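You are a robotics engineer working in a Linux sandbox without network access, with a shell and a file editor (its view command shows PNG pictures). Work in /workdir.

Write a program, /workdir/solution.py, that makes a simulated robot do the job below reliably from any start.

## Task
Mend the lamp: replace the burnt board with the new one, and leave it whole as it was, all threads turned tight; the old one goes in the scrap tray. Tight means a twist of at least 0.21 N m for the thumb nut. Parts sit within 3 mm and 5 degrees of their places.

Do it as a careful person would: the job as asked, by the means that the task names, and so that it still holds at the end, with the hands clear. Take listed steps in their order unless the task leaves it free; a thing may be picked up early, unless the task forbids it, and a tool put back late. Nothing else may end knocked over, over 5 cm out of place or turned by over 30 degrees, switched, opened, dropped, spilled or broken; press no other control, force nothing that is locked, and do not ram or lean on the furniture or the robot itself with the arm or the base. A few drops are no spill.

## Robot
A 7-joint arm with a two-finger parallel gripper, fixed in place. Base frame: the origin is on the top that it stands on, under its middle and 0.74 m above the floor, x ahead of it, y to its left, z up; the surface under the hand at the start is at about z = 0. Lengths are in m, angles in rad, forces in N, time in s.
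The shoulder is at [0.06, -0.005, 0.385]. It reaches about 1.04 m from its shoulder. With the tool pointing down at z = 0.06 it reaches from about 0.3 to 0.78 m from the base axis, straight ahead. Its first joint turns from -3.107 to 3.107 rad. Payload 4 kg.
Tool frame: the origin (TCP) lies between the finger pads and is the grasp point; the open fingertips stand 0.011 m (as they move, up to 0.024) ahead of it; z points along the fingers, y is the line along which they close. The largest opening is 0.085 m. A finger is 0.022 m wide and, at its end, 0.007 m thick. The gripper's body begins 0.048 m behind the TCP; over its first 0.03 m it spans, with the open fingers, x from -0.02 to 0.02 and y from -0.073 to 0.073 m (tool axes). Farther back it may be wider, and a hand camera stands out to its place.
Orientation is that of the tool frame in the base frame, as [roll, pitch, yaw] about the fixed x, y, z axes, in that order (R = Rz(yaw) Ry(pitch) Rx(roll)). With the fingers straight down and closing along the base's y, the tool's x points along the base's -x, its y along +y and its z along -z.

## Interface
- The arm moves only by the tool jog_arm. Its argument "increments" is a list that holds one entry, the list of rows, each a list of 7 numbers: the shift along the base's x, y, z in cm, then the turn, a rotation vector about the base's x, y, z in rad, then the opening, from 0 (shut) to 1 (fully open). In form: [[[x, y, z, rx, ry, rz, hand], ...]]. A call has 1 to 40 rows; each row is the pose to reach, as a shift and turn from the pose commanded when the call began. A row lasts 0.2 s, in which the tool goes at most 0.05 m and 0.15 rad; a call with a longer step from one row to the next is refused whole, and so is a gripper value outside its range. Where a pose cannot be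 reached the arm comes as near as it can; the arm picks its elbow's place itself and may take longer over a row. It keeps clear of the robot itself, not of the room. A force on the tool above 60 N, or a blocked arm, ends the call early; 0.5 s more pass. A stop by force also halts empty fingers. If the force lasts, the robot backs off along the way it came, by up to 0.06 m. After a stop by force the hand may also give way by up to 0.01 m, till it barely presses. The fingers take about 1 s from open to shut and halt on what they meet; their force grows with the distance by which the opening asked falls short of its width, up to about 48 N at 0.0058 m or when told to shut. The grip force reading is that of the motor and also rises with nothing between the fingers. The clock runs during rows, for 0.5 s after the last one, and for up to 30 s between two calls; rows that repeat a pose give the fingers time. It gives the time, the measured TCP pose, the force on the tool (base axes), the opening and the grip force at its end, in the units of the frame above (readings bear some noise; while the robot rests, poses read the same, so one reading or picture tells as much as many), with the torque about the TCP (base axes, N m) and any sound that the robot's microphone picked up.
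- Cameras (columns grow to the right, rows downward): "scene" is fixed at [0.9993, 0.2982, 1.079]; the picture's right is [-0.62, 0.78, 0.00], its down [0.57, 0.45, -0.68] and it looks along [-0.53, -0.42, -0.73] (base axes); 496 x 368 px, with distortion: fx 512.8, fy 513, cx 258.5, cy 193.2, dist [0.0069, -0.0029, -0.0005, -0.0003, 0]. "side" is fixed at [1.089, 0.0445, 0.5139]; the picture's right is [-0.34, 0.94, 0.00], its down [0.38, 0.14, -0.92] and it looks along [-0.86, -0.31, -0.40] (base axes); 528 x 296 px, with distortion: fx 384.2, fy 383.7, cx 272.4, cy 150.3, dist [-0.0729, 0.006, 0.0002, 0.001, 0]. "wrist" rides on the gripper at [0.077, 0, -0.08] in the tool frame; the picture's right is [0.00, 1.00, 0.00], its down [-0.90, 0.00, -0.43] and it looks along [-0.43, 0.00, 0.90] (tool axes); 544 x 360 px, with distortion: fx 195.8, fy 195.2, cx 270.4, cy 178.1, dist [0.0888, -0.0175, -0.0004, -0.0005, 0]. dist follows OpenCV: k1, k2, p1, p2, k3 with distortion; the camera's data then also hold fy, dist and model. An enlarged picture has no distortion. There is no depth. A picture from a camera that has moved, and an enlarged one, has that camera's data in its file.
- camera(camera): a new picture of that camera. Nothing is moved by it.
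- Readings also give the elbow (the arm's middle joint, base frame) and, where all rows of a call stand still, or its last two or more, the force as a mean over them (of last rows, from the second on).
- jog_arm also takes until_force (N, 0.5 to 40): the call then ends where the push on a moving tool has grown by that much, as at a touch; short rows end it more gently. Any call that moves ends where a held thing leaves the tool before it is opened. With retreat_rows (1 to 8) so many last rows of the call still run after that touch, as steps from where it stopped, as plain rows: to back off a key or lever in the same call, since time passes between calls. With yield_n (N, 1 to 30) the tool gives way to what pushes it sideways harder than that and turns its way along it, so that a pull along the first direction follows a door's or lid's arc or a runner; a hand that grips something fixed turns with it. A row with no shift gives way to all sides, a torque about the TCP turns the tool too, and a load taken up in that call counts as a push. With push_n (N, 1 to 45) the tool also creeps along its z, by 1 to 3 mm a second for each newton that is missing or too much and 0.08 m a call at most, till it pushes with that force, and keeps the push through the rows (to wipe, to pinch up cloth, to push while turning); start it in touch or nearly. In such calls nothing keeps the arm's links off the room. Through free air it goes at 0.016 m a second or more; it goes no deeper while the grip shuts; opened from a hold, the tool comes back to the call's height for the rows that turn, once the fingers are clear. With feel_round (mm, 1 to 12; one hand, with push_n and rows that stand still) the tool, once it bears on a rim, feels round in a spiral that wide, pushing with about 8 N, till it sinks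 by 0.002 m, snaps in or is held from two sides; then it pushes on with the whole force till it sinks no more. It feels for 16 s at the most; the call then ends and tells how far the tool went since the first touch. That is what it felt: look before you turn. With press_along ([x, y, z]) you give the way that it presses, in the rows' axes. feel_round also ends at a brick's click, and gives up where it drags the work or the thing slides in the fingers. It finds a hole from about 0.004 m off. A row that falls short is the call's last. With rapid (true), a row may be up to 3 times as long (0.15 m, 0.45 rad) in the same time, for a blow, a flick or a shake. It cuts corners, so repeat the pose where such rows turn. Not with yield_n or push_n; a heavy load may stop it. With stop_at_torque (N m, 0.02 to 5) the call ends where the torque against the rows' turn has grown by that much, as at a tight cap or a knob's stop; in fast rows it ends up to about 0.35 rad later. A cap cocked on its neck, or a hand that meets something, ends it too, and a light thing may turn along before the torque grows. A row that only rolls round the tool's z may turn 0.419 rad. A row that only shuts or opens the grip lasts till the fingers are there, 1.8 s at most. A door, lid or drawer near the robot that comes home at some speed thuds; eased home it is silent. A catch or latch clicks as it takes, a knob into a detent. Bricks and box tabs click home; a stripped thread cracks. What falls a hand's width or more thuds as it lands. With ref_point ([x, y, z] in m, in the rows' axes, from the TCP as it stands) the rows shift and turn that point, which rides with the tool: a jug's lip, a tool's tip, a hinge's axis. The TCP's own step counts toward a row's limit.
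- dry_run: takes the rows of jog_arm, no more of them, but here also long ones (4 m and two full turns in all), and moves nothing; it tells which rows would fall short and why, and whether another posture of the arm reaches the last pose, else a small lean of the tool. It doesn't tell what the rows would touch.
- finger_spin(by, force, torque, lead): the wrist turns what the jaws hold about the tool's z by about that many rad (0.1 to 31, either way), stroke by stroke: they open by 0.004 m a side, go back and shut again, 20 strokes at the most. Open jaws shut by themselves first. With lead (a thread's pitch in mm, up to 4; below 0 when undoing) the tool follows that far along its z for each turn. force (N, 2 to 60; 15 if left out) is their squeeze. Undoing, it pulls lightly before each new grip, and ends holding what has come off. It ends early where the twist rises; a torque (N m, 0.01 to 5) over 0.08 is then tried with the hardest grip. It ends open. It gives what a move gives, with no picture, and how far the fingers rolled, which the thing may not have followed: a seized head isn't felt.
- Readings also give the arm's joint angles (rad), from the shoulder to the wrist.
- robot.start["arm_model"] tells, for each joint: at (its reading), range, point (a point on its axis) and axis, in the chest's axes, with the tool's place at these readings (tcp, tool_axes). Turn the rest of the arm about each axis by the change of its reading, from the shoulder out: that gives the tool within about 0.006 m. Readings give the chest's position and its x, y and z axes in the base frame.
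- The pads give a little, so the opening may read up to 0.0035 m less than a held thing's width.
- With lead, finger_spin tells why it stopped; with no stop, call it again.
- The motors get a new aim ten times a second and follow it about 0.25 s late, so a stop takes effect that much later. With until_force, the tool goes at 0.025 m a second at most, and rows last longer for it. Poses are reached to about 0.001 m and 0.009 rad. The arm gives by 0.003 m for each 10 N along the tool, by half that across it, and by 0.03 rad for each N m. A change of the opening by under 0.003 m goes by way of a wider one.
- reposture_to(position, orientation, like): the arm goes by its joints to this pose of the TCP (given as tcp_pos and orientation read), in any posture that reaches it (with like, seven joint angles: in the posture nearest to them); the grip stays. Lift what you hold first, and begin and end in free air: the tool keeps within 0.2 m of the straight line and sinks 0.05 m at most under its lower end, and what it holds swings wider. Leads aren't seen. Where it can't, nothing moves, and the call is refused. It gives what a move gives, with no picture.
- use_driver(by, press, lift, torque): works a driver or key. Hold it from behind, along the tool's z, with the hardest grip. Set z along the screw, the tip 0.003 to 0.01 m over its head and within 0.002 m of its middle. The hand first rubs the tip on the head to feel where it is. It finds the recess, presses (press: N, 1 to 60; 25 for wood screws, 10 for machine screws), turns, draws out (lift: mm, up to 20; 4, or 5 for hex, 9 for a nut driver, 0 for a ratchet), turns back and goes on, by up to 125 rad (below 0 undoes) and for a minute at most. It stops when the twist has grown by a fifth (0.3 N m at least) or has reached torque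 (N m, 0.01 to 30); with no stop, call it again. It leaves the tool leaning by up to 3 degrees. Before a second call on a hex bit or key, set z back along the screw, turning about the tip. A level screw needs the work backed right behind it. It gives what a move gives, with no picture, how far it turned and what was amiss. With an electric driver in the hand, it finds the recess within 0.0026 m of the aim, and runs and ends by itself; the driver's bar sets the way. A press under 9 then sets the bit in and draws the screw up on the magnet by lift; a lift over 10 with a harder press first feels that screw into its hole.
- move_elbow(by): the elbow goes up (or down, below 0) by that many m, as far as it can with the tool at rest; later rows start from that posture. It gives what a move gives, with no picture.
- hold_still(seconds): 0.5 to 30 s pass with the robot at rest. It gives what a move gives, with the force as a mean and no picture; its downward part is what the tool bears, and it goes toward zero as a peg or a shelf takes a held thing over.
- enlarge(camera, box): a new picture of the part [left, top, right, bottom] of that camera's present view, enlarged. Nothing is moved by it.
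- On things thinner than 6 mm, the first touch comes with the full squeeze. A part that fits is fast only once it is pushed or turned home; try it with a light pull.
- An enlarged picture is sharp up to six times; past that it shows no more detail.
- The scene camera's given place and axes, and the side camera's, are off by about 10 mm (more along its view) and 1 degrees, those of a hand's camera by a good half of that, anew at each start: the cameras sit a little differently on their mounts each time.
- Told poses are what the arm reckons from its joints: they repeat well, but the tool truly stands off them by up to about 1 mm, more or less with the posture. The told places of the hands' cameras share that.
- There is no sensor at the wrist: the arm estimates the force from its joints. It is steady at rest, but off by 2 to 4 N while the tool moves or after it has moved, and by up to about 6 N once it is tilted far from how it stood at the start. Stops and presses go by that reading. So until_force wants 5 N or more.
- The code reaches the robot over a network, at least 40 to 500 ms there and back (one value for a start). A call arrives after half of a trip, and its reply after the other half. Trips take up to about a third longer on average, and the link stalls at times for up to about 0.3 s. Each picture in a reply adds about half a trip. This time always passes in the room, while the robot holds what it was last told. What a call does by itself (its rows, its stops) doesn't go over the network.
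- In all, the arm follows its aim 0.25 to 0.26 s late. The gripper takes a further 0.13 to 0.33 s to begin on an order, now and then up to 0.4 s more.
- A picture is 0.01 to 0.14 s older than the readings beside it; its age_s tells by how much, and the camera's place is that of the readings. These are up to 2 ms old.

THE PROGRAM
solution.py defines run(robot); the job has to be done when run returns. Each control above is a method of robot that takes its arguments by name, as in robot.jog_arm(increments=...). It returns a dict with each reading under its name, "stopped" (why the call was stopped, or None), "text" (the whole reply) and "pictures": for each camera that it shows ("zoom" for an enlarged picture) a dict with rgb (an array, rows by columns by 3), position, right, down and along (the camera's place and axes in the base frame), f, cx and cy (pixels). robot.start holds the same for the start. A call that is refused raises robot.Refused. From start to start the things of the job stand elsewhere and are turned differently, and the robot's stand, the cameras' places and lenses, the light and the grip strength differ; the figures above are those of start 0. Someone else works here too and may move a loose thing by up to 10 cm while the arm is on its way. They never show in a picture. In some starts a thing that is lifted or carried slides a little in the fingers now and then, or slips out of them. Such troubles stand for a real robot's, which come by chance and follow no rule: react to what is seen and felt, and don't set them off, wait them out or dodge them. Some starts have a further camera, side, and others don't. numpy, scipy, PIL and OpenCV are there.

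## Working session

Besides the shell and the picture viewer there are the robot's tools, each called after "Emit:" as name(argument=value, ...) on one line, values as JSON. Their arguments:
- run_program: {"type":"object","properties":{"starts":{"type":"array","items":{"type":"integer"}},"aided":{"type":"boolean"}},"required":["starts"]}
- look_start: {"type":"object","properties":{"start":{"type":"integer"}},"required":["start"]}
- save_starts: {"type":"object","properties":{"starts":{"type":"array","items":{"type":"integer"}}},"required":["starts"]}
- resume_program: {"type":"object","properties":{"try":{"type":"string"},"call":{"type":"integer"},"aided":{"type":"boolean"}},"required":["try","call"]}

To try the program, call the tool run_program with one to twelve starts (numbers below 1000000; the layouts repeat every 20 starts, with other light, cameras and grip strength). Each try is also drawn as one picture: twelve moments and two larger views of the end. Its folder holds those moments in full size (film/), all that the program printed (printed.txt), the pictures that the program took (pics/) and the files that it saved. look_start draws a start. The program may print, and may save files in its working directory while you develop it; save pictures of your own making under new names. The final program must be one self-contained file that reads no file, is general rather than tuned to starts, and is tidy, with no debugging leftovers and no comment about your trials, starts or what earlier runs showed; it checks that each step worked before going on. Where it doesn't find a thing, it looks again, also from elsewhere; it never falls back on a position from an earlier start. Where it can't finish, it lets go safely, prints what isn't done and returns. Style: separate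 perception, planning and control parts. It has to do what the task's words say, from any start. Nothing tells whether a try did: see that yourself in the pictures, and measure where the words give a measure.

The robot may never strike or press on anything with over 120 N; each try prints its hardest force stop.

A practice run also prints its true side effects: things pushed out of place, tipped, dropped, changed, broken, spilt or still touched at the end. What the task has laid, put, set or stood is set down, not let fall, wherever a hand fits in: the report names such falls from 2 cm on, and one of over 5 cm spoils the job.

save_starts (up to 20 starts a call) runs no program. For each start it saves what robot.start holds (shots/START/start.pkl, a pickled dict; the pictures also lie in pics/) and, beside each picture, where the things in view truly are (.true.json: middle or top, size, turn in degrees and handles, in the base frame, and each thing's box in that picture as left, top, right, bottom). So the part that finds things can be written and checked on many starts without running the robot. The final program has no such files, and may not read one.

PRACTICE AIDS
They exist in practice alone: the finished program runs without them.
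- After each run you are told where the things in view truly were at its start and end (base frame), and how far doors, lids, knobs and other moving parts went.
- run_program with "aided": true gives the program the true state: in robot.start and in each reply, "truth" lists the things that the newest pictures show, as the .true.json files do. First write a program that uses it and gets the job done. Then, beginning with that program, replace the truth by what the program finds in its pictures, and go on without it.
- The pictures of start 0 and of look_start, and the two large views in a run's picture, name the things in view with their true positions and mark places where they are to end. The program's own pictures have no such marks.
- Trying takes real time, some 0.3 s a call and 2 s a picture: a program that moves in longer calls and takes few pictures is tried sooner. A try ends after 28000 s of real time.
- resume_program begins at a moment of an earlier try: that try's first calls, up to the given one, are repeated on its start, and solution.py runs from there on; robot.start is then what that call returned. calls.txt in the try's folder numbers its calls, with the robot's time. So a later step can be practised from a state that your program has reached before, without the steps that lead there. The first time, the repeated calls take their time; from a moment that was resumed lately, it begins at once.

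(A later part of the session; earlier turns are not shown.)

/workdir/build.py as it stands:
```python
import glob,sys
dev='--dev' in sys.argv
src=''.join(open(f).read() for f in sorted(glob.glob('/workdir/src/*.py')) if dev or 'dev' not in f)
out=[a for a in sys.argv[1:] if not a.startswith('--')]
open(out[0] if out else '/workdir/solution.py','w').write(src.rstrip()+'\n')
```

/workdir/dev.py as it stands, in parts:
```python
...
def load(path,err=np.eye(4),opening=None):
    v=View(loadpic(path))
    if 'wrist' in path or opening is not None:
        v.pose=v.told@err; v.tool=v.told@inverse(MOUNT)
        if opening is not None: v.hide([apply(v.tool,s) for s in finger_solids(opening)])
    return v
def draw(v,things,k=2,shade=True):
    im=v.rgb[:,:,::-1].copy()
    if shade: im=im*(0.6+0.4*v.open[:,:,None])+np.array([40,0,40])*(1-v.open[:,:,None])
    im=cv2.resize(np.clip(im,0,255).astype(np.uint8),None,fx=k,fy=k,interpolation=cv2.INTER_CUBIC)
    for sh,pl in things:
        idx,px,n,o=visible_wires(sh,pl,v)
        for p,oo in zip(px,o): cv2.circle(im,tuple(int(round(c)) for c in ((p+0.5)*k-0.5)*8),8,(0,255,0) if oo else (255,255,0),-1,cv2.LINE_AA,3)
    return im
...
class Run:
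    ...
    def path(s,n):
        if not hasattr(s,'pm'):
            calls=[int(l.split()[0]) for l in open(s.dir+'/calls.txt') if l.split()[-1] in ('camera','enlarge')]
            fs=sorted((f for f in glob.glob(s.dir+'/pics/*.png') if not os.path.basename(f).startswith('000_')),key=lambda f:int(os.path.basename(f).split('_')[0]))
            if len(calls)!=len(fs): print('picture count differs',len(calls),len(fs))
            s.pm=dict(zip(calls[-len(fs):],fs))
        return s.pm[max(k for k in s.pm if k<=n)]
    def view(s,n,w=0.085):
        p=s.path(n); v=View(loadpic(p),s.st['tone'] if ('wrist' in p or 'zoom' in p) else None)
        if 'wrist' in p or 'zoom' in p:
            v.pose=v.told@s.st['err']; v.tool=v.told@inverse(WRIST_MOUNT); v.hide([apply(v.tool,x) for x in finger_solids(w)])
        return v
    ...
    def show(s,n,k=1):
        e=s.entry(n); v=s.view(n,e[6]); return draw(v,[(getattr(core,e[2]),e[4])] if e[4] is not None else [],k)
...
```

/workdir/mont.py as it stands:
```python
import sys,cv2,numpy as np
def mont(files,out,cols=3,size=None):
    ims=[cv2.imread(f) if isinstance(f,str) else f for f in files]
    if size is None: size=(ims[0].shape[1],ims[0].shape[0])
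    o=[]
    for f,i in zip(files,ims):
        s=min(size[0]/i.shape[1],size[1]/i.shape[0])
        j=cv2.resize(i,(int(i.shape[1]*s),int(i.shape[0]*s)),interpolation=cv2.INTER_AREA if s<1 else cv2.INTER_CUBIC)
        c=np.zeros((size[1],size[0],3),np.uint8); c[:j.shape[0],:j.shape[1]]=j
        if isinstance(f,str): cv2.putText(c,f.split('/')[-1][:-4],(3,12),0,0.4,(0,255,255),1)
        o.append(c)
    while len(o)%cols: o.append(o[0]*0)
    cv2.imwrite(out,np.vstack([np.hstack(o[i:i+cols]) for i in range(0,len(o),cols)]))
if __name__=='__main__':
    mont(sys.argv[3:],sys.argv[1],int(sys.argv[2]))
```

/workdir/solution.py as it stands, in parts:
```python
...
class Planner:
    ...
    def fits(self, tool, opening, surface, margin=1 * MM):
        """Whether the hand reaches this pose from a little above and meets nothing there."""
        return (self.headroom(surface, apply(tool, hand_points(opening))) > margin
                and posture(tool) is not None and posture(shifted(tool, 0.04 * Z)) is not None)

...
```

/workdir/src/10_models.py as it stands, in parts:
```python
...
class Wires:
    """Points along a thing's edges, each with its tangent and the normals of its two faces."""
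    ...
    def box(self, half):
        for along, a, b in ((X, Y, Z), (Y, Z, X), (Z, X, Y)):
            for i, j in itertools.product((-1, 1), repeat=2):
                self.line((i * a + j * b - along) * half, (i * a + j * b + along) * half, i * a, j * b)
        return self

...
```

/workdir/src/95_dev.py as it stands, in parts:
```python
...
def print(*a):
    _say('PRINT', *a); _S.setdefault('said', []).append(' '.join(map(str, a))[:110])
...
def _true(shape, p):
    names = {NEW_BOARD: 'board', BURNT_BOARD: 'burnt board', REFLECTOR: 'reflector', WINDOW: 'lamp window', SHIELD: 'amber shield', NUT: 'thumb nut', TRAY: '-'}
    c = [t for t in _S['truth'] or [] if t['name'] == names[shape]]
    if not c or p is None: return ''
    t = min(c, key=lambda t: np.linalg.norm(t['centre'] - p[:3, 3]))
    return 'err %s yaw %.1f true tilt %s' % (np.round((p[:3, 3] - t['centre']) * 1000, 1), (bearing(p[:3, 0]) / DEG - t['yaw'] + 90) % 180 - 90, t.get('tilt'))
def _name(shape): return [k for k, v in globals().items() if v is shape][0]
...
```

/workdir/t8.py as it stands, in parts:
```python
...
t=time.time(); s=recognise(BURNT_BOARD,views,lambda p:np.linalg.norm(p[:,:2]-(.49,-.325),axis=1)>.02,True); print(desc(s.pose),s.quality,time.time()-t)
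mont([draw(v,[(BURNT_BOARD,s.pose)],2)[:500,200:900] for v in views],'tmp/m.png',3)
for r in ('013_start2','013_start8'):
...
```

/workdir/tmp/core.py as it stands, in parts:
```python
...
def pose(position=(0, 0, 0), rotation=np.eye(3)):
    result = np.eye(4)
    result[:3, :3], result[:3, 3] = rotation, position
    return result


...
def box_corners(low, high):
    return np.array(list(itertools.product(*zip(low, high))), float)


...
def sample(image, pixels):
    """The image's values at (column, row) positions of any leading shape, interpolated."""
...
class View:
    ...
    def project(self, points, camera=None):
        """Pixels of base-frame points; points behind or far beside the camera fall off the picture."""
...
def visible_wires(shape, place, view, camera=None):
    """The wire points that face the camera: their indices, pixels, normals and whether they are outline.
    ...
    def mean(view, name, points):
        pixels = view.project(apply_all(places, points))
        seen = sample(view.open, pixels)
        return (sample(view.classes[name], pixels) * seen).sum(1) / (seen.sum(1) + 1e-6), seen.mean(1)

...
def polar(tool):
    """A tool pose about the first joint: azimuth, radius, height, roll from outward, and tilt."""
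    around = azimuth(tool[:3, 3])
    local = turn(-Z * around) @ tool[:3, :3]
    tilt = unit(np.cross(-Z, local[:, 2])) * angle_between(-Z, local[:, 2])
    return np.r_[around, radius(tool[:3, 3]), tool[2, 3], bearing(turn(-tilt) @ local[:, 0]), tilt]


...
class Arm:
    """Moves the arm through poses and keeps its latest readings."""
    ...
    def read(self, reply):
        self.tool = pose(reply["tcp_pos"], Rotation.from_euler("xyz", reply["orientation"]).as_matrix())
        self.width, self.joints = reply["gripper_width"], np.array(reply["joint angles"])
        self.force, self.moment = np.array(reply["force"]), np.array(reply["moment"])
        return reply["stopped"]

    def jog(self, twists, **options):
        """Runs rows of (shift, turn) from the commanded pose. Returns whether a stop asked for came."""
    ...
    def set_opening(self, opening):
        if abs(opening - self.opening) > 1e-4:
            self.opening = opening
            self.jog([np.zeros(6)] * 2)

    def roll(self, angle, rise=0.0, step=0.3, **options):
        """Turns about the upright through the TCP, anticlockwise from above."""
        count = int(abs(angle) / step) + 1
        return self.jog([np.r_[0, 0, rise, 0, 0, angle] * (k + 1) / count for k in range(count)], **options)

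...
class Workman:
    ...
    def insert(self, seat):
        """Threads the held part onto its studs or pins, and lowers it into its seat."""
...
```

```bash
cd /workdir && cat > t9.py <<'E'
from dev import *
# usage: t9.py run:call run:call ...
ims=[];cache={}
for a in sys.argv[1:]:
    r,n=a.split(':'); n=int(n)
    R=cache.setdefault(r,None) or Run(r); cache[r]=R
    try: im=R.show(n)
    except IndexError: im=draw(R.view(n),[],1)
    cv2.putText(im,a,(5,20),0,0.6,(0,255,255),1); ims.append(im)
c=4 if len(ims)>9 else 3 if len(ims)>4 else 2
mont(ims,'tmp/m.png',c,(476,320) if c==4 else (620,410))
E
python3 t9.py 014_start9:327 014_start9:336 014_start2:345 014_start5:335 014_start5:344 014_start8:337 014_start16:366 014_start9:345 014_start9:358
```

```text
(no output)
```

View /workdir/tmp/m.png

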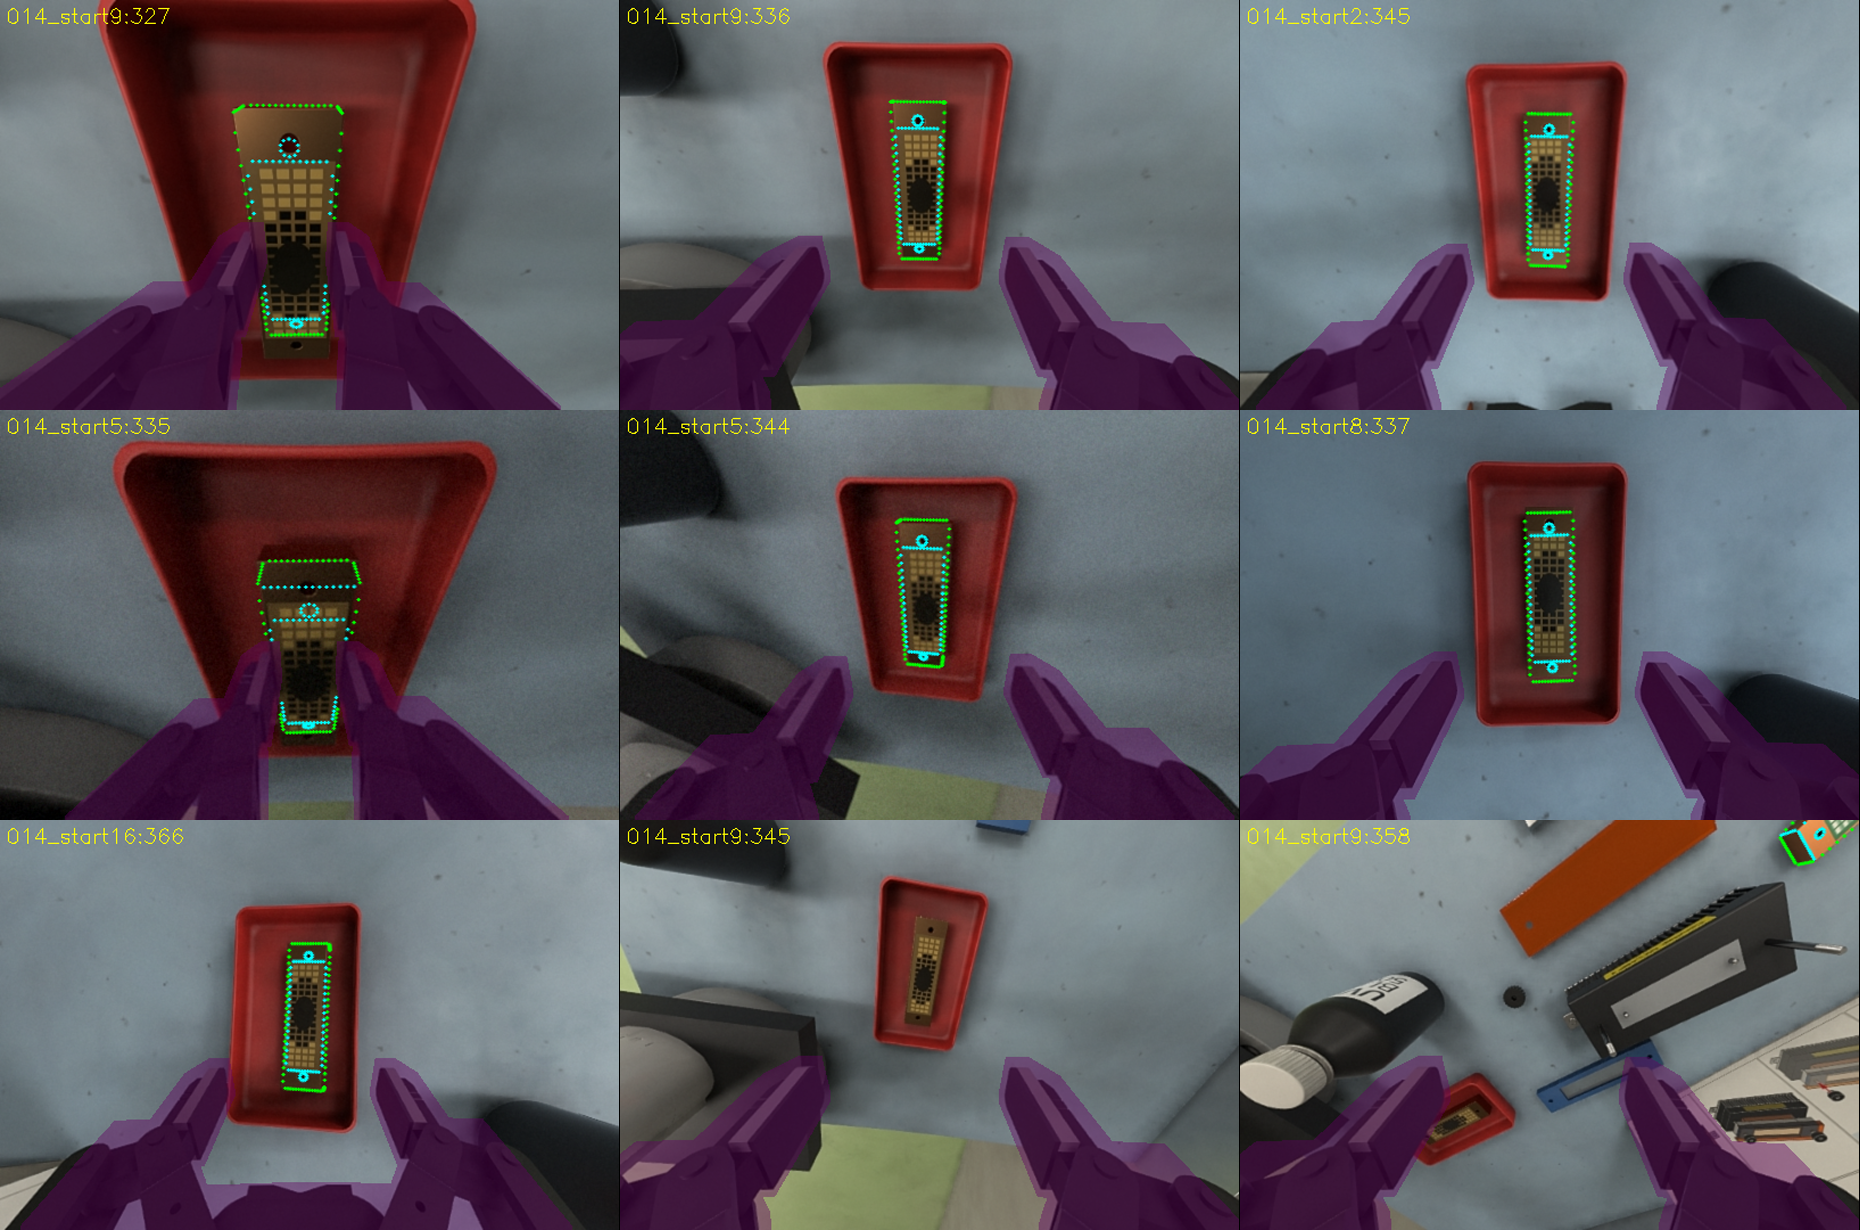

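```bash
cd /workdir && f(){ sed -n "/tighten first/,\$p" runs/014_start$1/printed.txt | grep -E "torque|tight|confirm NUT" | sed -e 's/: the torque grew.*\[\] / /' -e 's/from (.*//' -e 's/jog_arm//' -e 's/true tilt//' | cut -c1-125 | head -$2; }; f 6 14; echo; f 4 26
```

```text
[503 809s] tighten first thumb nut q [ 0.5  0.6  0.3  1.8 -0.2  0.8 -0.1]
[508 815s]    confirm NUT (485.8 135.8 119.0 y-90.0 t0.7) q0.96 err [ 0.8 -1.2 -0. ] yaw 25.0  0 
[566 927s]      {'stop_at_torque': 0.2} stopped in row 4 z131.4 F [1.1, -0.3, -0.1] Mz 0.1 w 0.0272
[600 994s]      {'stop_at_torque': 0.2} stopped in row 11 z129.9 F [0.9, -0.5, -0.2] Mz -0.06 w 0.0279
[607 1003s]      {'stop_at_torque': 0.315} stopped in row 3 z130.5 F [-0.3, 1.3, -0.7] Mz -0.03 w 0.0276
[614 1012s]    confirm NUT (485.7 136.0 113.1 y-90.0 t1.0) q1.00 err [ 0.7 -1.   1.1] yaw 54.0  0 
The first thumb nut is tight at 0.04 N m.
[619 1018s]    confirm NUT (338.6 255.1 10.0 y-120.0 t0.0) q0.96 err [ 0.6 -0.9  0. ] yaw 10.0  0 
[624 1025s]    confirm NUT (338.2 254.9 10.0 y-120.0 t0.0) q0.75 err [ 0.2 -1.1  0. ] yaw 10.0  0 
[647 1054s]    confirm NUT (315.9 136.3 119.5 y-120.0 t0.3) q0.96 err [ 0.9 -0.7  0.5] yaw 11.0  0 
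[647 1054s] tighten second thumb nut q [ 0.2  0.3 -0.4  2.3  0.2  0.6 -0.7]
[652 1060s]    confirm NUT (315.8 136.4 119.4 y-120.0 t0.7) q0.96 err [ 0.8 -0.6  0.4] yaw 11.0  0 
[699 1150s]      {'stop_at_torque': 0.2} stopped in row 7 z132.9 F [0.1, -1.1, 0.0] Mz 0.02 w 0.0276
[710 1171s]      {'stop_at_torque': 0.2} stopped in row 6 z132.1 F [0.3, 0.3, -0.2] Mz 0.14 w 0.0276

[625 1004s] tighten first thumb nut q [-0.4  0.9 -0.3  1.1  0.2  1.2  0.2]
[630 1010s]    confirm NUT (635.6 -187.9 120.0 y-59.6 t0.4) q0.96 err [ 0.6 -0.9  1. ] yaw 10.4  0 
[710 1164s]      {'stop_at_torque': 0.2} stopped in row 8 z130.9 F [0.9, -0.2, -1.6] Mz 0.1 w 0.0279
[720 1186s]      {'stop_at_torque': 0.2} stopped in row 3 z129.6 F [2.4, 1.5, -0.5] Mz 0.07 w 0.0272
[734 1209s]      {'stop_at_torque': 0.2} stopped in row 3 z129.4 F [3.0, 0.2, -1.1] Mz -0.04 w 0.0272
[741 1218s]      {'stop_at_torque': 0.315} stopped in row 5 z129.5 F [3.5, 1.7, 0.3] Mz -0.07 w 0.0275
[748 1226s]    confirm NUT (635.6 -187.7 113.2 y-59.6 t0.6) q1.00 err [ 0.6 -0.7  1.2] yaw 54.4  0 
The first thumb nut is tight at 0.06 N m.
[752 1230s]    confirm NUT (385.0 -115.0 10.0 y-59.6 t0.0) q0.89 err [ 0. -1.  0.] yaw -6.6  0 
[757 1235s]    confirm NUT (385.3 -114.7 10.0 y-59.6 t0.0) q0.86 err [ 0.3 -0.7  0. ] yaw -6.6  0 
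[783 1266s]    confirm NUT (465.9 -187.9 120.1 y-89.6 t0.1) q1.00 err [ 0.9 -0.9  1.1] yaw -6.6  0 
[783 1266s] tighten second thumb nut q [-0.3  0.5  0.2  1.8 -0.2  0.8  0.6]
[788 1271s]    confirm NUT (465.9 -188.1 120.2 y-89.6 t0.1) q0.93 err [ 0.9 -1.1  1.2] yaw -6.6  0 
[838 1369s]      {'stop_at_torque': 0.2} stopped in row 11 z133.7 F [1.6, 0.8, 0.2] Mz -0.15 w 0.0275
[851 1395s]      {'stop_at_torque': 0.2} stopped in row 3 z132.5 F [2.4, 1.6, -0.2] Mz -0.09 w 0.0275
[863 1421s]      {'stop_at_torque': 0.2} stopped in row 2 z132.6 F [2.2, -0.5, -1.5] Mz -0.18 w 0.0272
[870 1436s]      {'stop_at_torque': 0.315} stopped in row 20 z132.5 F [1.7, 3.0, -1.4] Mz 0.03 w 0.0269
[877 1444s]    confirm NUT (466.1 -188.0 115.8 y-89.6 t0.2) q1.00 err [ 1.1 -1.   0.8] yaw -36.6  0 
[880 1446s]    confirm NUT (465.7 -187.9 115.8 y-89.6 t0.3) q1.00 err [ 0.7 -0.9  0.8] yaw -36.6  0 
[880 1446s] tighten second thumb nut q [-0.7  0.6 -0.3  1.8  0.3  0.8  0.2]
[885 1452s]    confirm NUT (465.8 -188.0 115.7 y-89.6 t0.6) q0.96 err [ 0.8 -1.   0.7] yaw -36.6  0 
[899 1473s]      {'stop_at_torque': 0.2} stopped in row 15 z132.0 F [0.7, 4.3, -1.1] Mz -0.26 w 0.0272
[906 1482s]      {'stop_at_torque': 0.315} stopped in row 3 z131.7 F [1.3, 1.8, -0.3] Mz -0.17 w 0.0269
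[913 1490s]    confirm NUT (465.8 -188.0 115.3 y-89.6 t0.7) q1.00 err [ 0.8 -1.   1.3] yaw -16.6  0 
[916 1491s]    confirm NUT (466.0 -187.9 115.5 y-89.6 t0.7) q1.00 err [ 1.  -0.9  1.5] yaw -16.6  0 
[916 1491s] tighten second thumb nut q [-0.8  0.6 -0.6  1.8  0.5  0.9  0. ]
```

```bash
cd /workdir && grep -nE "Trying|take |insert|left the|recognise|hunt|recover" runs/014_start0/printed.txt | sed -e 's/: the held thing left the tool.*\[\] / LEFT /' | cut -c1-150 | head -40
```

```text
4:[13 26s]    recognise NEW_BOARD (491.7 -325.4 9.0 y-127.0 t0.0) q0.89 err [ 1.7 -0.4  0. ] yaw 0.0 true tilt 0 
5:[13 26s]    recognise TRAY (178.7 -283.3 15.0 y89.7 t0.0) q0.30  
6:[13 26s] hunt scrap tray q [ 0.   0.5  0.7  1.4 -0.3  1.4 -1.2]
7:[29 71s]    recognise TRAY (190.9 -240.9 15.0 y0.6 t0.0) q0.37  
8:[41 95s]    recognise TRAY (160.5 -241.2 15.0 y0.4 t0.0) q0.36  
9:[53 120s]    recognise TRAY (162.3 -283.1 15.0 y90.6 t0.0) q0.40  
10:[66 148s]    recognise TRAY (82.0 -282.3 15.0 y90.6 t0.0) q0.55  
13:[71 157s] take first thumb nut (585.5 -187.0 129.1 y0.3 t180.0) 0.05 q [ 2.5 -0.8  2.6  1.4  0.4  1.1  0.1]
25:[177 360s] take second thumb nut (415.7 -186.9 129.1 y0.3 t180.0) 0.05 q [ 2.1 -0.6  2.5  2.   0.5  0.8  0.1]
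37:[282 556s] take shield (500.8 -186.8 110.8 y0.3 t180.0) 0.08 q [ 2.3 -0.7  2.5  1.7  0.6  0.9 -0. ]
46:[309 596s] take window (501.6 -186.6 110.7 y0.3 t180.0) 0.07 q [ 2.3 -0.7  2.5  1.7  0.5  0.9  0. ]
55:[337 637s] take reflector (501.5 -187.0 96.7 y0.7 t180.0) 0.07 q [ 2.2 -0.8  2.4  1.7  0.6  0.9 -0.1]
64:[365 684s] hunt scrap tray q [ 1.3 -0.4  2.8  2.4  0.4  0.4 -0.4]
65:[377 704s]    recognise TRAY (120.6 -241.5 15.0 y0.4 t0.0) q0.91  
68:[385 718s] take burnt board (499.9 -186.4 80.3 y0.1 t180.0) 0.058 q [ 2.4 -0.7  2.7  1.7  0.5  0.8  0.1]
76:Trying again: the arm does not reach its aim.
77:[400 744s] recover q [ 1.6 -0.9  3.1  2.5  3.1  0.2 -1.6]
83:[415 773s] take burnt board (440.8 38.0 25.3 y-0.8 t180.0) 0.058 q [ 2.8 -0.8  2.6  2.1  0.8  0.5 -0.8]
88:Trying again: the arm fell short of its path.
89:[429 797s] recover q [ 1.4 -2.   1.3  2.5  1.6  2.  -3.1]
94:[442 823s] take burnt board (441.0 37.5 25.3 y0.5 t180.0) 0.058 q [ 2.7 -0.8  2.5  2.1  1.   0.6 -0.9]
98:Trying again: the burnt board cannot be set down as it is held.
99:[456 841s] recover q [ 2.7 -1.   2.4  2.1  1.4  0.6 -1.3]
104:[470 861s] take burnt board (440.6 36.9 25.3 y-0.2 t180.0) 0.058 q [ 2.9 -0.7  2.8  2.1  0.6  0.4 -0.6]
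109:Trying again: the arm fell short of its path.
110:[484 885s] recover q [ 1.4 -2.   1.3  2.5  1.6  2.1 -3.1]
115:[498 912s] take burnt board (440.8 37.7 25.3 y0.4 t180.0) 0.058 q [ 2.7 -0.8  2.5  2.1  1.   0.6 -1. ]
120:Trying again: the arm fell short of its path.
121:[510 933s] recover q [ 1.4 -1.6  1.7  2.5  1.7  1.6 -3.1]
126:[523 958s] take burnt board (440.9 38.1 25.3 y0.8 t180.0) 0.058 q [ 2.7 -0.8  2.5  2.1  0.9  0.6 -0.9]
130:[536 976s]     jog_arm {} stopped in row 10 LEFT z74.0 F [-0.6, 1.0, 0.2] Mz -0.14 w 0.0
131:Trying again: the thing slipped out of the fingers.
132:[536 976s] recover q [ 2.4 -0.9  2.5  2.3  1.4  0.5 -1.7]
134:[542 986s] hunt burnt board q [ 2.5 -0.6  2.7  2.2  0.6  0.5 -0.9]
135:[554 1006s]    recognise BURNT_BOARD (426.9 6.2 9.0 y-1.7 t0.0) q0.98 err [ 0.9  0.2 -0. ] yaw 0.3 true tilt 0 
137:[558 1019s] take burnt board (396.8 6.9 25.3 y-1.8 t180.0) 0.058 q [ 2.8 -0.7  2.8  2.1  0.6  0.4 -0.6]
142:Trying again: the arm fell short of its path.
143:[571 1045s] recover q [ 1.4 -2.   1.3  2.4  1.7  2.  -3.1]
149:[586 1073s] take burnt board (439.9 38.0 25.3 y0.1 t180.0) 0.058 q [ 2.7 -0.8  2.4  2.1  1.   0.6 -1. ]
153:[597 1089s]     jog_arm {} stopped in row 13 LEFT z93.0 F [-1.0, 1.4, -0.7] Mz -0.04 w 0.0
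```

```bash
cd /workdir && cat > exp.py <<'E'
import sys,subprocess
# usage: exp.py script.py  -> solution.py = core + script
subprocess.run(['python3','build.py','tmp/core.py'])
open('solution.py','w').write(open('tmp/core.py').read()+'\n\n'+open(sys.argv[1]).read())
E
cat > tmp/e1.py <<'E'
def run(robot):
    arm=Arm(robot); arm.opening=0.0
    def truth():
        r=robot.camera(camera='wrist'); n=[t for t in r['truth'] if t['name']=='thumb nut']
        t=min(n,key=lambda t:np.linalg.norm(np.array(t['centre'])[:2]-arm.tool[:2,3])); return t['yaw'],t['centre'][2]
    out=[]
    r=robot.hold_still(seconds=1); print(r['text'][:700])
    print([robot.hold_still(seconds=1)['moment'][2] for _ in range(6)])
    ms=[]
    for _ in range(8): arm.jog([np.zeros(6)]); ms.append(arm.moment[2])
    print(ms, truth())
    for k in range(14):
        arm.jog([np.r_[0,0,0,0,0,-0.06]]*4)
        out.append('%.2f:%.2f'%(polar(arm.tool)[3],arm.moment[2])+(str(truth()) if k%3==2 else ''))
    print(' '.join(out))
    print([robot.hold_still(seconds=1)['moment'][2] for _ in range(4)])
    arm.set_opening(0.037); print('open',arm.moment[2],truth())
    arm.roll(1.0); arm.set_opening(0.0); print('regrip',arm.moment[2])
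    for thr,st in ((0.3,0.04),(0.3,0.04)):
        a=polar(arm.tool)[3]; s=arm.roll(-0.5,step=st,stop_at_torque=thr); print(s,round(polar(arm.tool)[3]-a,3),arm.moment[2],robot.hold_still(seconds=1)['moment'][2])
    r=robot.finger_spin(by=3,force=48,torque=0.3,lead=1); print(r['text'][:900], truth())
E
python3 exp.py tmp/e1.py; sed -n '600,612p' runs/014_start6/calls.txt
```

```text
600 994.2 s jog_arm
601 995.6 s jog_arm
602 997.3 s jog_arm
603 998.5 s jog_arm
604 999.5 s jog_arm
605 1000.5 s jog_arm
606 1002.1 s jog_arm
607 1003.4 s jog_arm
608 1005.0 s jog_arm
609 1006.4 s jog_arm
610 1008.2 s jog_arm
611 1011.5 s jog_arm
612 1012.5 s jog_arm
```

Emit:
resume_program(try="014_start6", call=607, aided=true)

```text
start 6: the program ran to its end; ended at 1073 s after 48 calls; force stops 0; side effects: none; picture: runs/015_start6/film.png
truly, at the start (base frame, m): board middle [0.303, 0.328, 0.009], turned -166.0 degrees; reflector middle [0.4, 0.137, 0.08], turned 0.0 degrees; lamp window middle [0.4, 0.137, 0.093], turned 0.0 degrees; amber shield middle [0.4, 0.137, 0.096], turned 0.0 degrees; thumb nut middle [0.315, 0.137, 0.113], turned 0.0 degrees; thumb nut middle [0.485, 0.137, 0.113], turned 0.0 degrees; burnt board middle [0.4, 0.137, 0.064], turned 0.0 degrees; scrap top [0.78, 0.19, 0.004], turned 0.0 degrees; lid middle [0.68, 0.0, 0.164], turned -7.0 degrees; leaflet middle [0.435, 0.506, 0.133], turned -1.0 degrees; full ink bottle middle [0.68, 0.0, 0.084], turned -7.0 degrees
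truly, at the end (base frame, m): board middle [0.4, 0.137, 0.064], turned -180.0 degrees; reflector middle [0.4, 0.137, 0.082], turned 0.0 degrees; amber shield middle [0.401, 0.137, 0.098], turned 0.0 degrees; thumb nut middle [0.338, 0.256, 0.01], turned 50.0 degrees; thumb nut middle [0.485, 0.137, 0.112], turned -142.0 degrees; burnt board middle [0.782, 0.189, 0.013], turned 0.0 degrees; scrap top [0.78, 0.19, 0.004], turned 0.0 degrees; lid middle [0.68, 0.0, 0.164], turned -7.0 degrees; full ink bottle middle [0.68, 0.0, 0.084], turned -7.0 degrees; scrap tray middle [0.78, 0.19, 0.015], turned 0.0 degrees; leaflet middle [0.435, 0.506, 0.133], turned -1.0 degrees
t: 1005.0
tcp_pos: [0.4852, 0.1369, 0.1304]
orientation: [-3.14, 0.002, 0.752]
force: [0.3, 1.1, -0.8]
mean force: [0.21, 1.11, -0.84]
moment: [0.05, -0.05, -0.03]
gripper_width: 0.0276
grip_force: 47.0
joint angles: [-0.075, 0.813, -0.592, 1.833, 0.672, 0.709, -0.15]
elbow: [0.362, -0.0291, 0.6769]
chest position: [0.0, 0.0001, 0.3848]
chest axes: [[1.0, 0.0, 0.0], [0.0, 1.0, 0.0], [0.0, 0.0, 1.0]]
[-0.03, -0.03, -0.04, -0.03, -0.02, -0.02]
[np.float64(-0.02), np.float64(-0.01), np.float64(-0.03), np.float64(0.0), np.float64(-0.01), np.float64(0.01), np.float64(0.0), np.float64(0.01)] (-144.0, 0.112)
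0.40:0.50 0.34:0.36 0.27:0.46(-145.0, 0.112) 0.21:0.25 0.15:0.20 0.09:0.10(-145.0, 0.112) 0.04:0.36 -0.01:0.62 -0.08:0.68(-145.0, 0.112) -0.14:0.64 -0.20:0.49 -0.26:0.39(-145.0, 0.112) -0.33:0.19 -0.39:0.22
[0.2, 0.12, 0.08, 0.13]
open 0.09 (-145.0, 0.112)
regrip 0.02
True -0.033 0.11 0.11
True -0.028 0.17 0.11
t: 1072.8
tcp_pos: [0.4851, 0.1366, 0.1304]
orientation: [3.14, 0.003, 0.759]
force: [-0.5, 0.8, 0.1]
mean force: [-0.5, 0.78, -0.02]
moment: [0.0, -0.12, 0.05]
gripper_width: 0.0404
grip_force: 0.0
joint angles: [-0.063, 0.808, -0.574, 1.834, 0.658, 0.702, -0.133]
elbow: [0.3611, -0.0249, 0.6779]
chest position: [0.0, 0.0001, 0.3848]
chest axes: [[1.0, 0.0, 0.0], [0.0, 1.0, 0.0], [0.0, 0.0, 1.0]]
fingers rolled: 0.035
strokes: 2
stopped: the twist at the wrist rose to the torque asked for (-142.0, 0.112)
```

```bash
cd /workdir
python3 - <<'E'
from dev import *
fs=sorted(glob.glob('runs/014_start1/pics/*.png')); print([os.path.basename(f) for f in fs])
ims=[cv2.imread(f) for f in fs if 'wrist' in f][:7]+[cv2.imread(f) for f in fs if 'scene' in f][:1]
R=Run('014_start3'); 
ims+=[draw(R.view(n),[],1) for n in (426,430)]+[cv2.imread('runs/014_start3/pics/000_scene.png')]+[cv2.imread(sorted(glob.glob('runs/014_start3/film/*'))[-1])]
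mont(ims,'tmp/m.png',4,(476,320))
E
grep -n "NEW_BOARD\|hunt\|Trying" runs/014_start3/printed.txt | cut -c1-150 | head -12
```

```text
['000_scene.png', '000_side.png', '000_wrist.png', '004_wrist.png', '006_wrist.png', '009_wrist.png', '011_wrist.png', '014_wrist.png', '017_wrist.png']
4:[13 30s]    recognise NEW_BOARD (-8.9 263.4 9.0 y-32.9 t0.0) q0.56 err [-5.9  6.4 -0. ] yaw 0.1 true tilt 0 
6:[13 30s] hunt scrap tray q [ 1.5  0.2  1.1  1.8 -0.2  1.2 -1.3]
64:[343 700s] hunt scrap tray q [ 0.4  1.1  0.1  0.8 -0.1  1.2 -0.4]
76:[387 790s]    confirm NEW_BOARD (-8.1 259.8 9.8 y-33.1 t4.8) q0.70 err [-5.1  2.8  0.8] yaw -0.1 true tilt 0 from (-8.9 263.4 9.0 y-32.9 t0.0)
79:[391 799s]    confirm NEW_BOARD (-8.4 259.7 9.9 y-33.8 t5.1) q0.60 err [-5.4  2.7  0.9] yaw -0.8 true tilt 0 from (-8.1 259.8 9.8 y-33.1 t4.8)
83:Trying again: the arm does not reach its aim.
86:Trying again: the arm was stopped: stopped in row 6: the arm was blocked (arm near the robot's body); the commanded pose is now the measured one.
90:Trying again: the arm was stopped: stopped in row 2: the arm was blocked (arm near the robot's body); the commanded pose is now the measured one.
92:[405 824s]    confirm NEW_BOARD (-8.1 259.6 9.8 y-33.1 t5.3) q0.67 err [-5.1  2.6  0.8] yaw -0.1 true tilt 0 from (-8.4 259.7 9.9 y-33.8 t5.1)
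95:[409 833s]    confirm NEW_BOARD (-8.2 259.8 10.0 y-33.4 t5.0) q0.62 err [-5.2  2.8  1. ] yaw -0.4 true tilt 0 from (-8.1 259.6 9.8 y-33.1 t5.3)
99:Trying again: the arm does not reach its aim.
102:Trying again: the arm was stopped: stopped in row 1: the arm was blocked (arm near the robot's body); the commanded pose is now the measured one.
```

View /workdir/tmp/m.png

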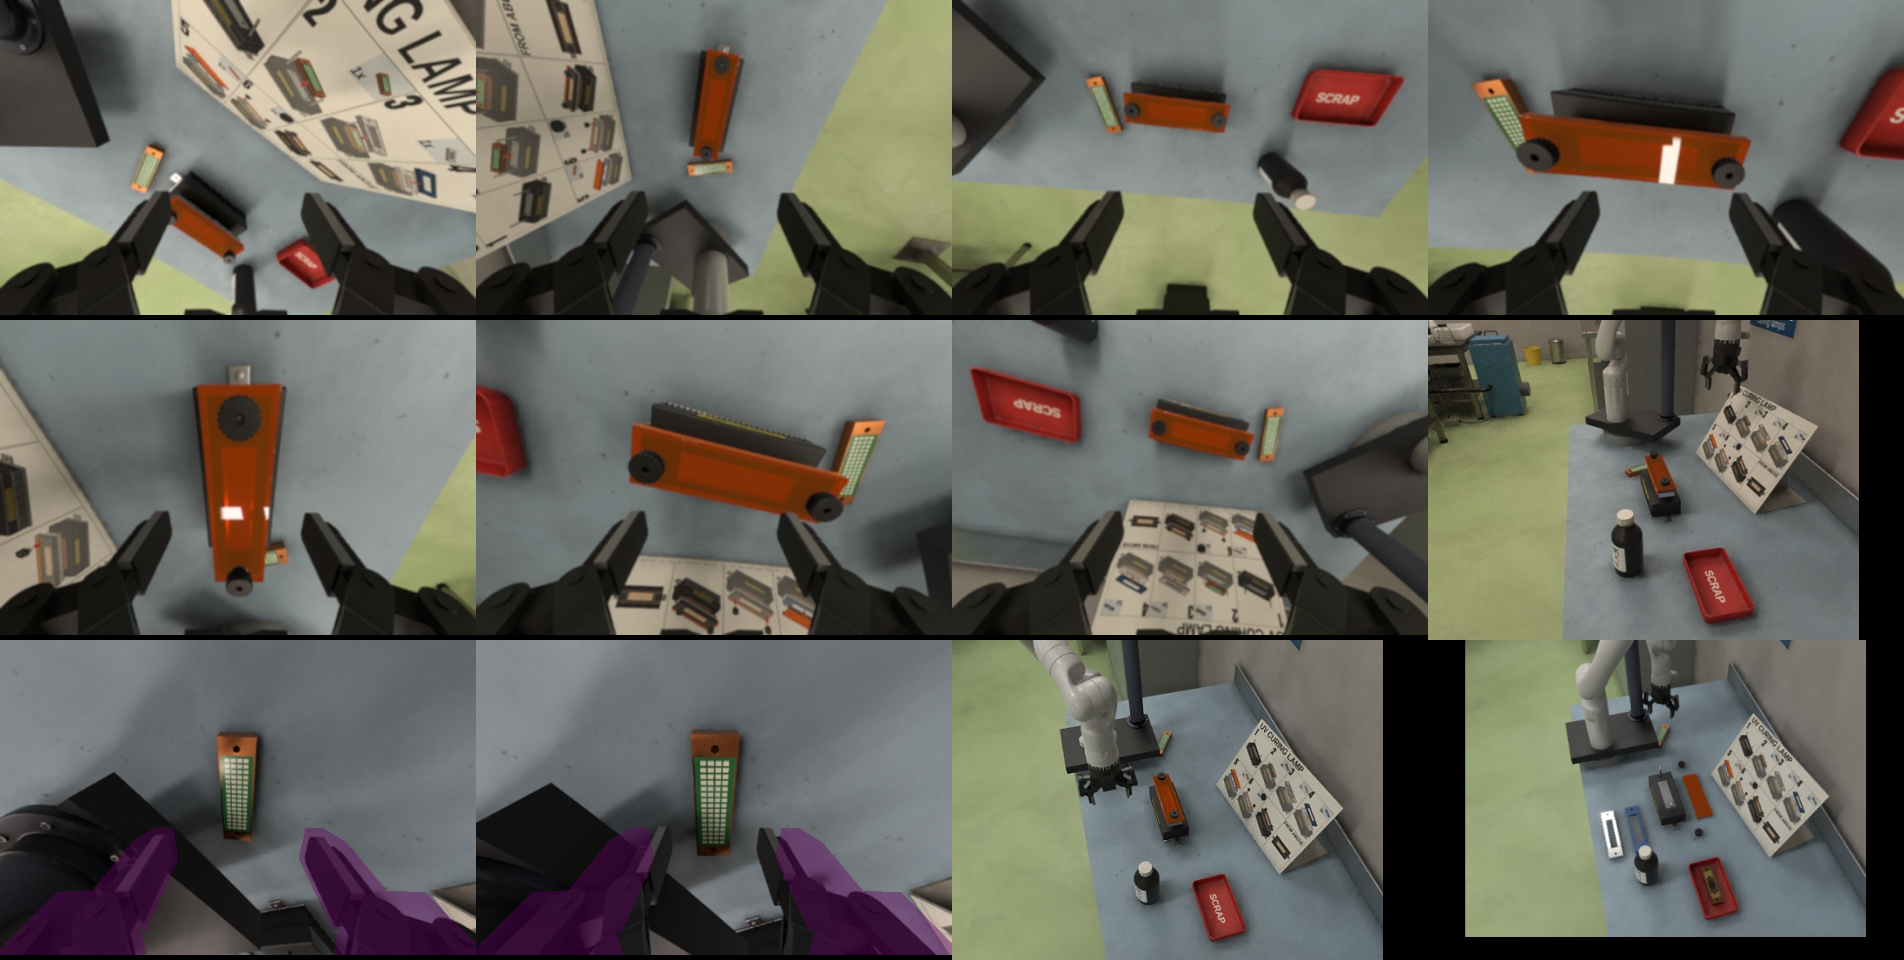

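```bash
cd /workdir && cat > tmp/p1.py <<'E'
import sys; sys.path.insert(0,'/workdir')
from dev import *
def wire(im,v,lo,hi,k,col):
    c=box_corners(lo,hi)
    for i in range(8):
        for j in range(i):
            if (c[i]!=c[j]).sum()==1:
                p=v.project(c[i]+np.linspace(0,1,20)[:,None]*(c[j]-c[i])); cv2.polylines(im,[((p+.5)*k-.5).astype(np.int32)],False,col,1)
plate=eval(sys.argv[1]); post=eval(sys.argv[2]); ims=[]
for f in ['shots/3/pics/000_scene.png','shots/0/pics/000_scene.png','shots/1/pics/000_side.png','shots/11/pics/000_scene.png','runs/014_start1/pics/000_wrist.png','runs/014_start1/pics/004_wrist.png','runs/014_start1/pics/017_wrist.png','runs/014_start1/pics/006_wrist.png']:
    if not os.path.exists(f): f=glob.glob(f.split('/pics')[0]+'/**/*'+f.split('_')[-1],recursive=True)[0]
    v=load(f); im=cv2.resize(np.clip(v.rgb[:,:,::-1]*1.5,0,255).astype(np.uint8),None,fx=1.2,fy=1.2)
    wire(im,v,*plate,1.2,(0,255,255)); wire(im,v,*post,1.2,(0,0,255)); ims.append(im)
mont(ims,'tmp/m.png',3,(620,430))
E
python3 tmp/p1.py "((-0.09,-0.09,0.07),(0.15,0.2,0.1))" "((-0.03,0.11,0.1),(0.03,0.17,0.6))"
```

```text
(no output)
```

View /workdir/tmp/m.png

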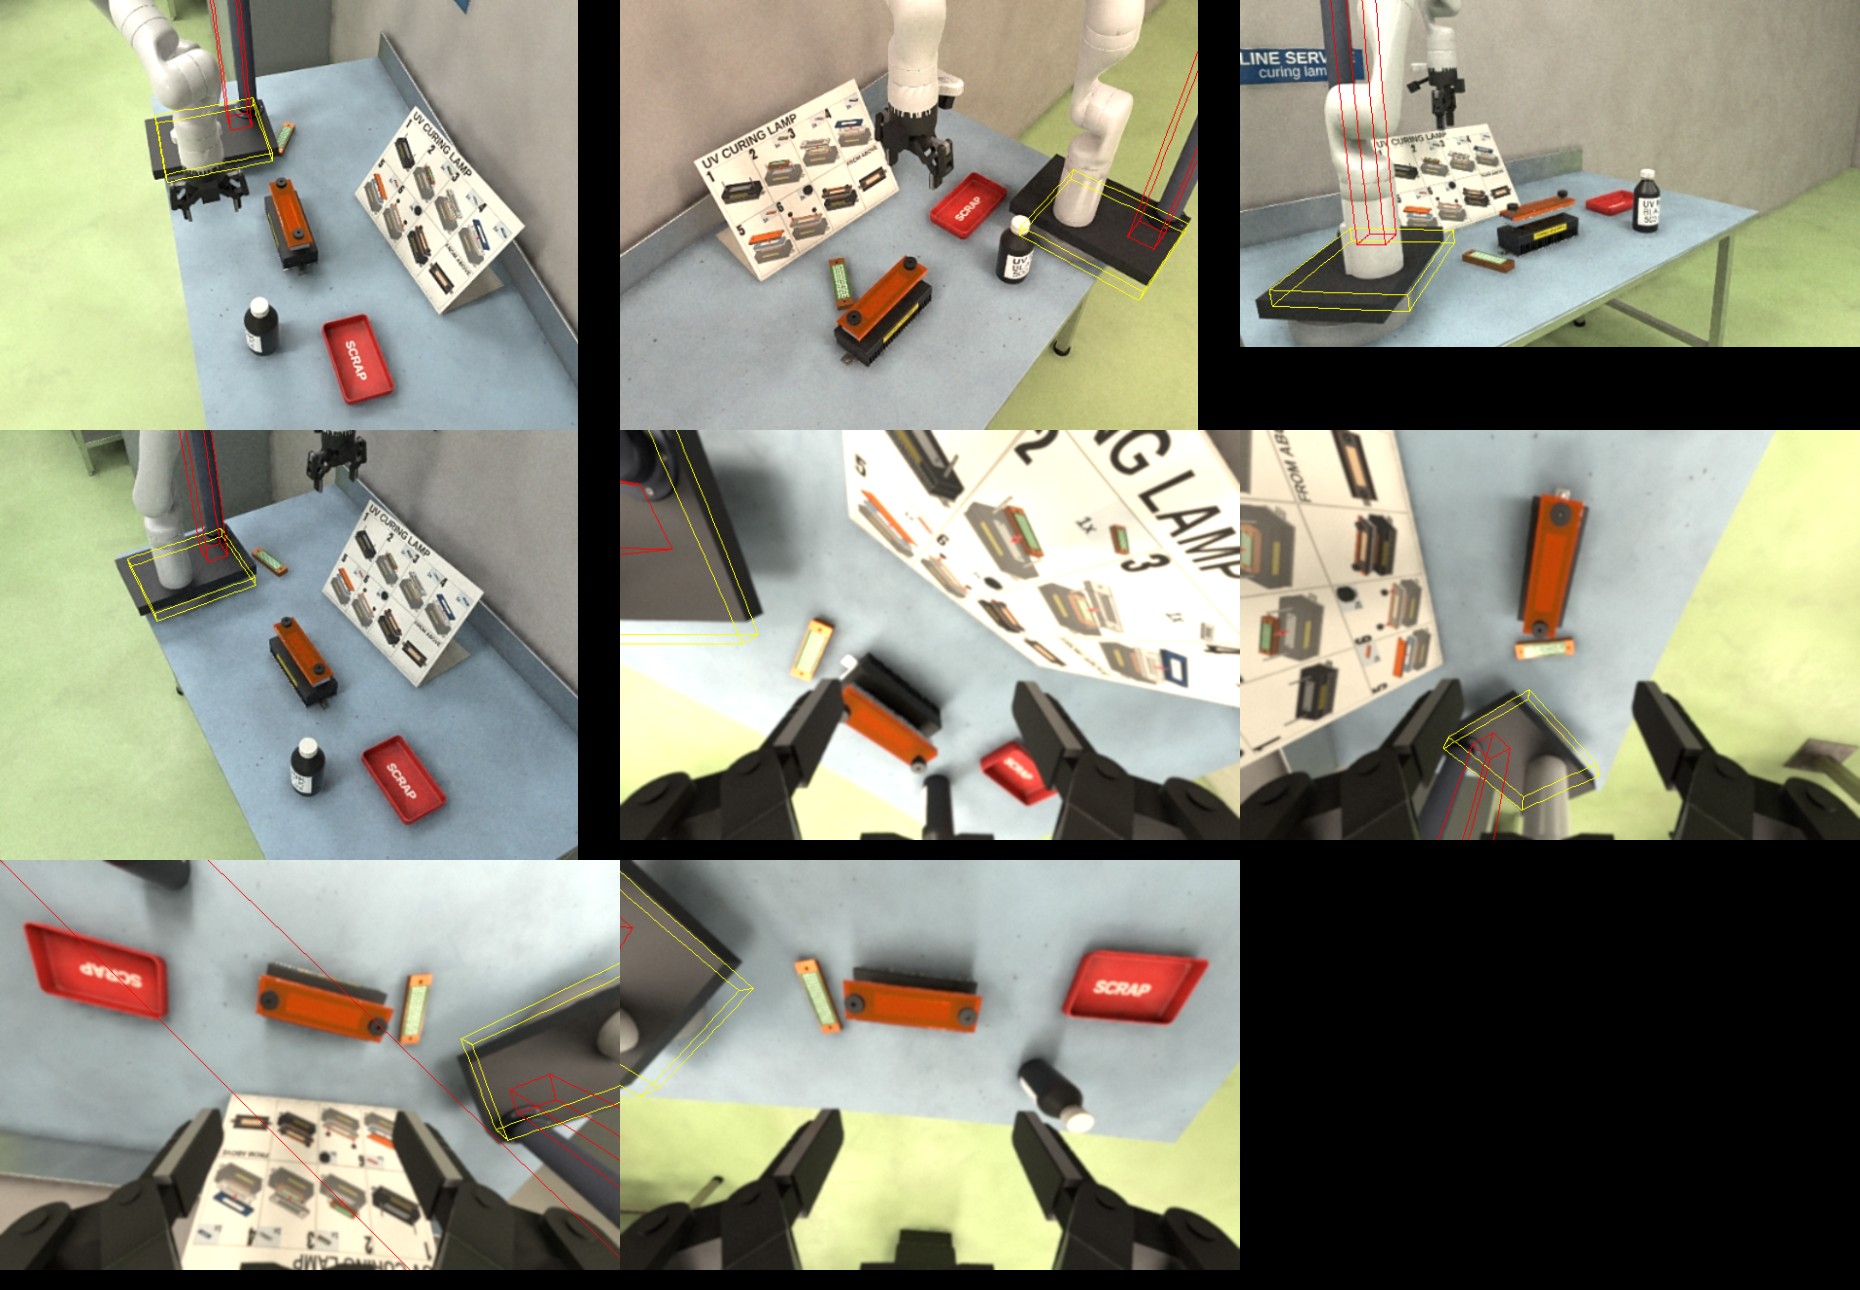

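```bash
cd /workdir && cat > tmp/p2.py <<'E'
import sys; sys.path.insert(0,'/workdir')
from dev import *
# fit plate edges in calibrated wrist views of several runs
class S: pass
views=[]
for r in ('014_start3','014_start2','014_start0','014_start7','014_start13','014_start16'):
    R=Run(r); R.path(5)
    for n in sorted(R.pm)[:(40 if r in('014_start7','014_start13') else 12)]:
        if 'wrist' in R.pm[n]: views.append(R.view(n))
R=Run('014_start3'); views+=[R.view(n) for n in (387,405,426)]
def mk(p):
    lo=np.array([-0.12,-0.13,0.07])+p[:3]; hi=np.array([0.13,0.2,0.1])+p[3:6]; return lo,hi
best=None
sh=S(); sh.round=False; sh.tint='black'
from scipy.optimize import minimize
grads=[cv2.GaussianBlur(np.linalg.norm(np.stack([cv2.Sobel(cv2.GaussianBlur(np.log(v.rgb.mean(2)+10),(0,0),1),cv2.CV_32F,*d) for d in((1,0),(0,1))],-1),axis=2)*v.open,(0,0),2) for v in views]
def score(p):
    lo,hi=mk(p); sh.wires=Wires().box((hi-lo)/2).rows; s=0
    for v,g in zip(views,grads):
        i,px,n,o=visible_wires(sh,pose((hi+lo)/2),v)
        if len(i): s+=sample(g,px[o]).sum()/len(sh.wires)
    return -s
rng=np.random.default_rng(0); c=np.zeros(6); sd=np.ones(6)*0.012
for it in range(9):
    P=c+rng.normal(size=(40,6))*sd; sc=np.array([score(p) for p in P]); e=P[np.argsort(sc)[:8]]; c=e.mean(0); sd=0.7*e.std(0)+0.3*sd
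print(mk(c),sd)
E
timeout 550 python3 tmp/p2.py
```

```text
(array([-0.1071, -0.1287,  0.0679]), array([0.1205, 0.1951, 0.0902])) [0.0014 0.0005 0.0007 0.0003 0.0027 0.0012]
```

```bash
cd /workdir && sed -i "s#for f in \[.*#for f in ['shots/3/pics/000_scene.png','shots/0/pics/000_scene.png','shots/1/pics/000_side.png','runs/014_start1/pics/000_wrist.png','runs/014_start1/pics/004_wrist.png','runs/014_start1/pics/017_wrist.png']:#" tmp/p1.py && python3 tmp/p1.py "((-0.12,-0.13,0.065),(0.12,0.195,0.09))" "((-0.075,0.11,0.1),(-0.015,0.17,0.6))"
```

```text
(no output)
```

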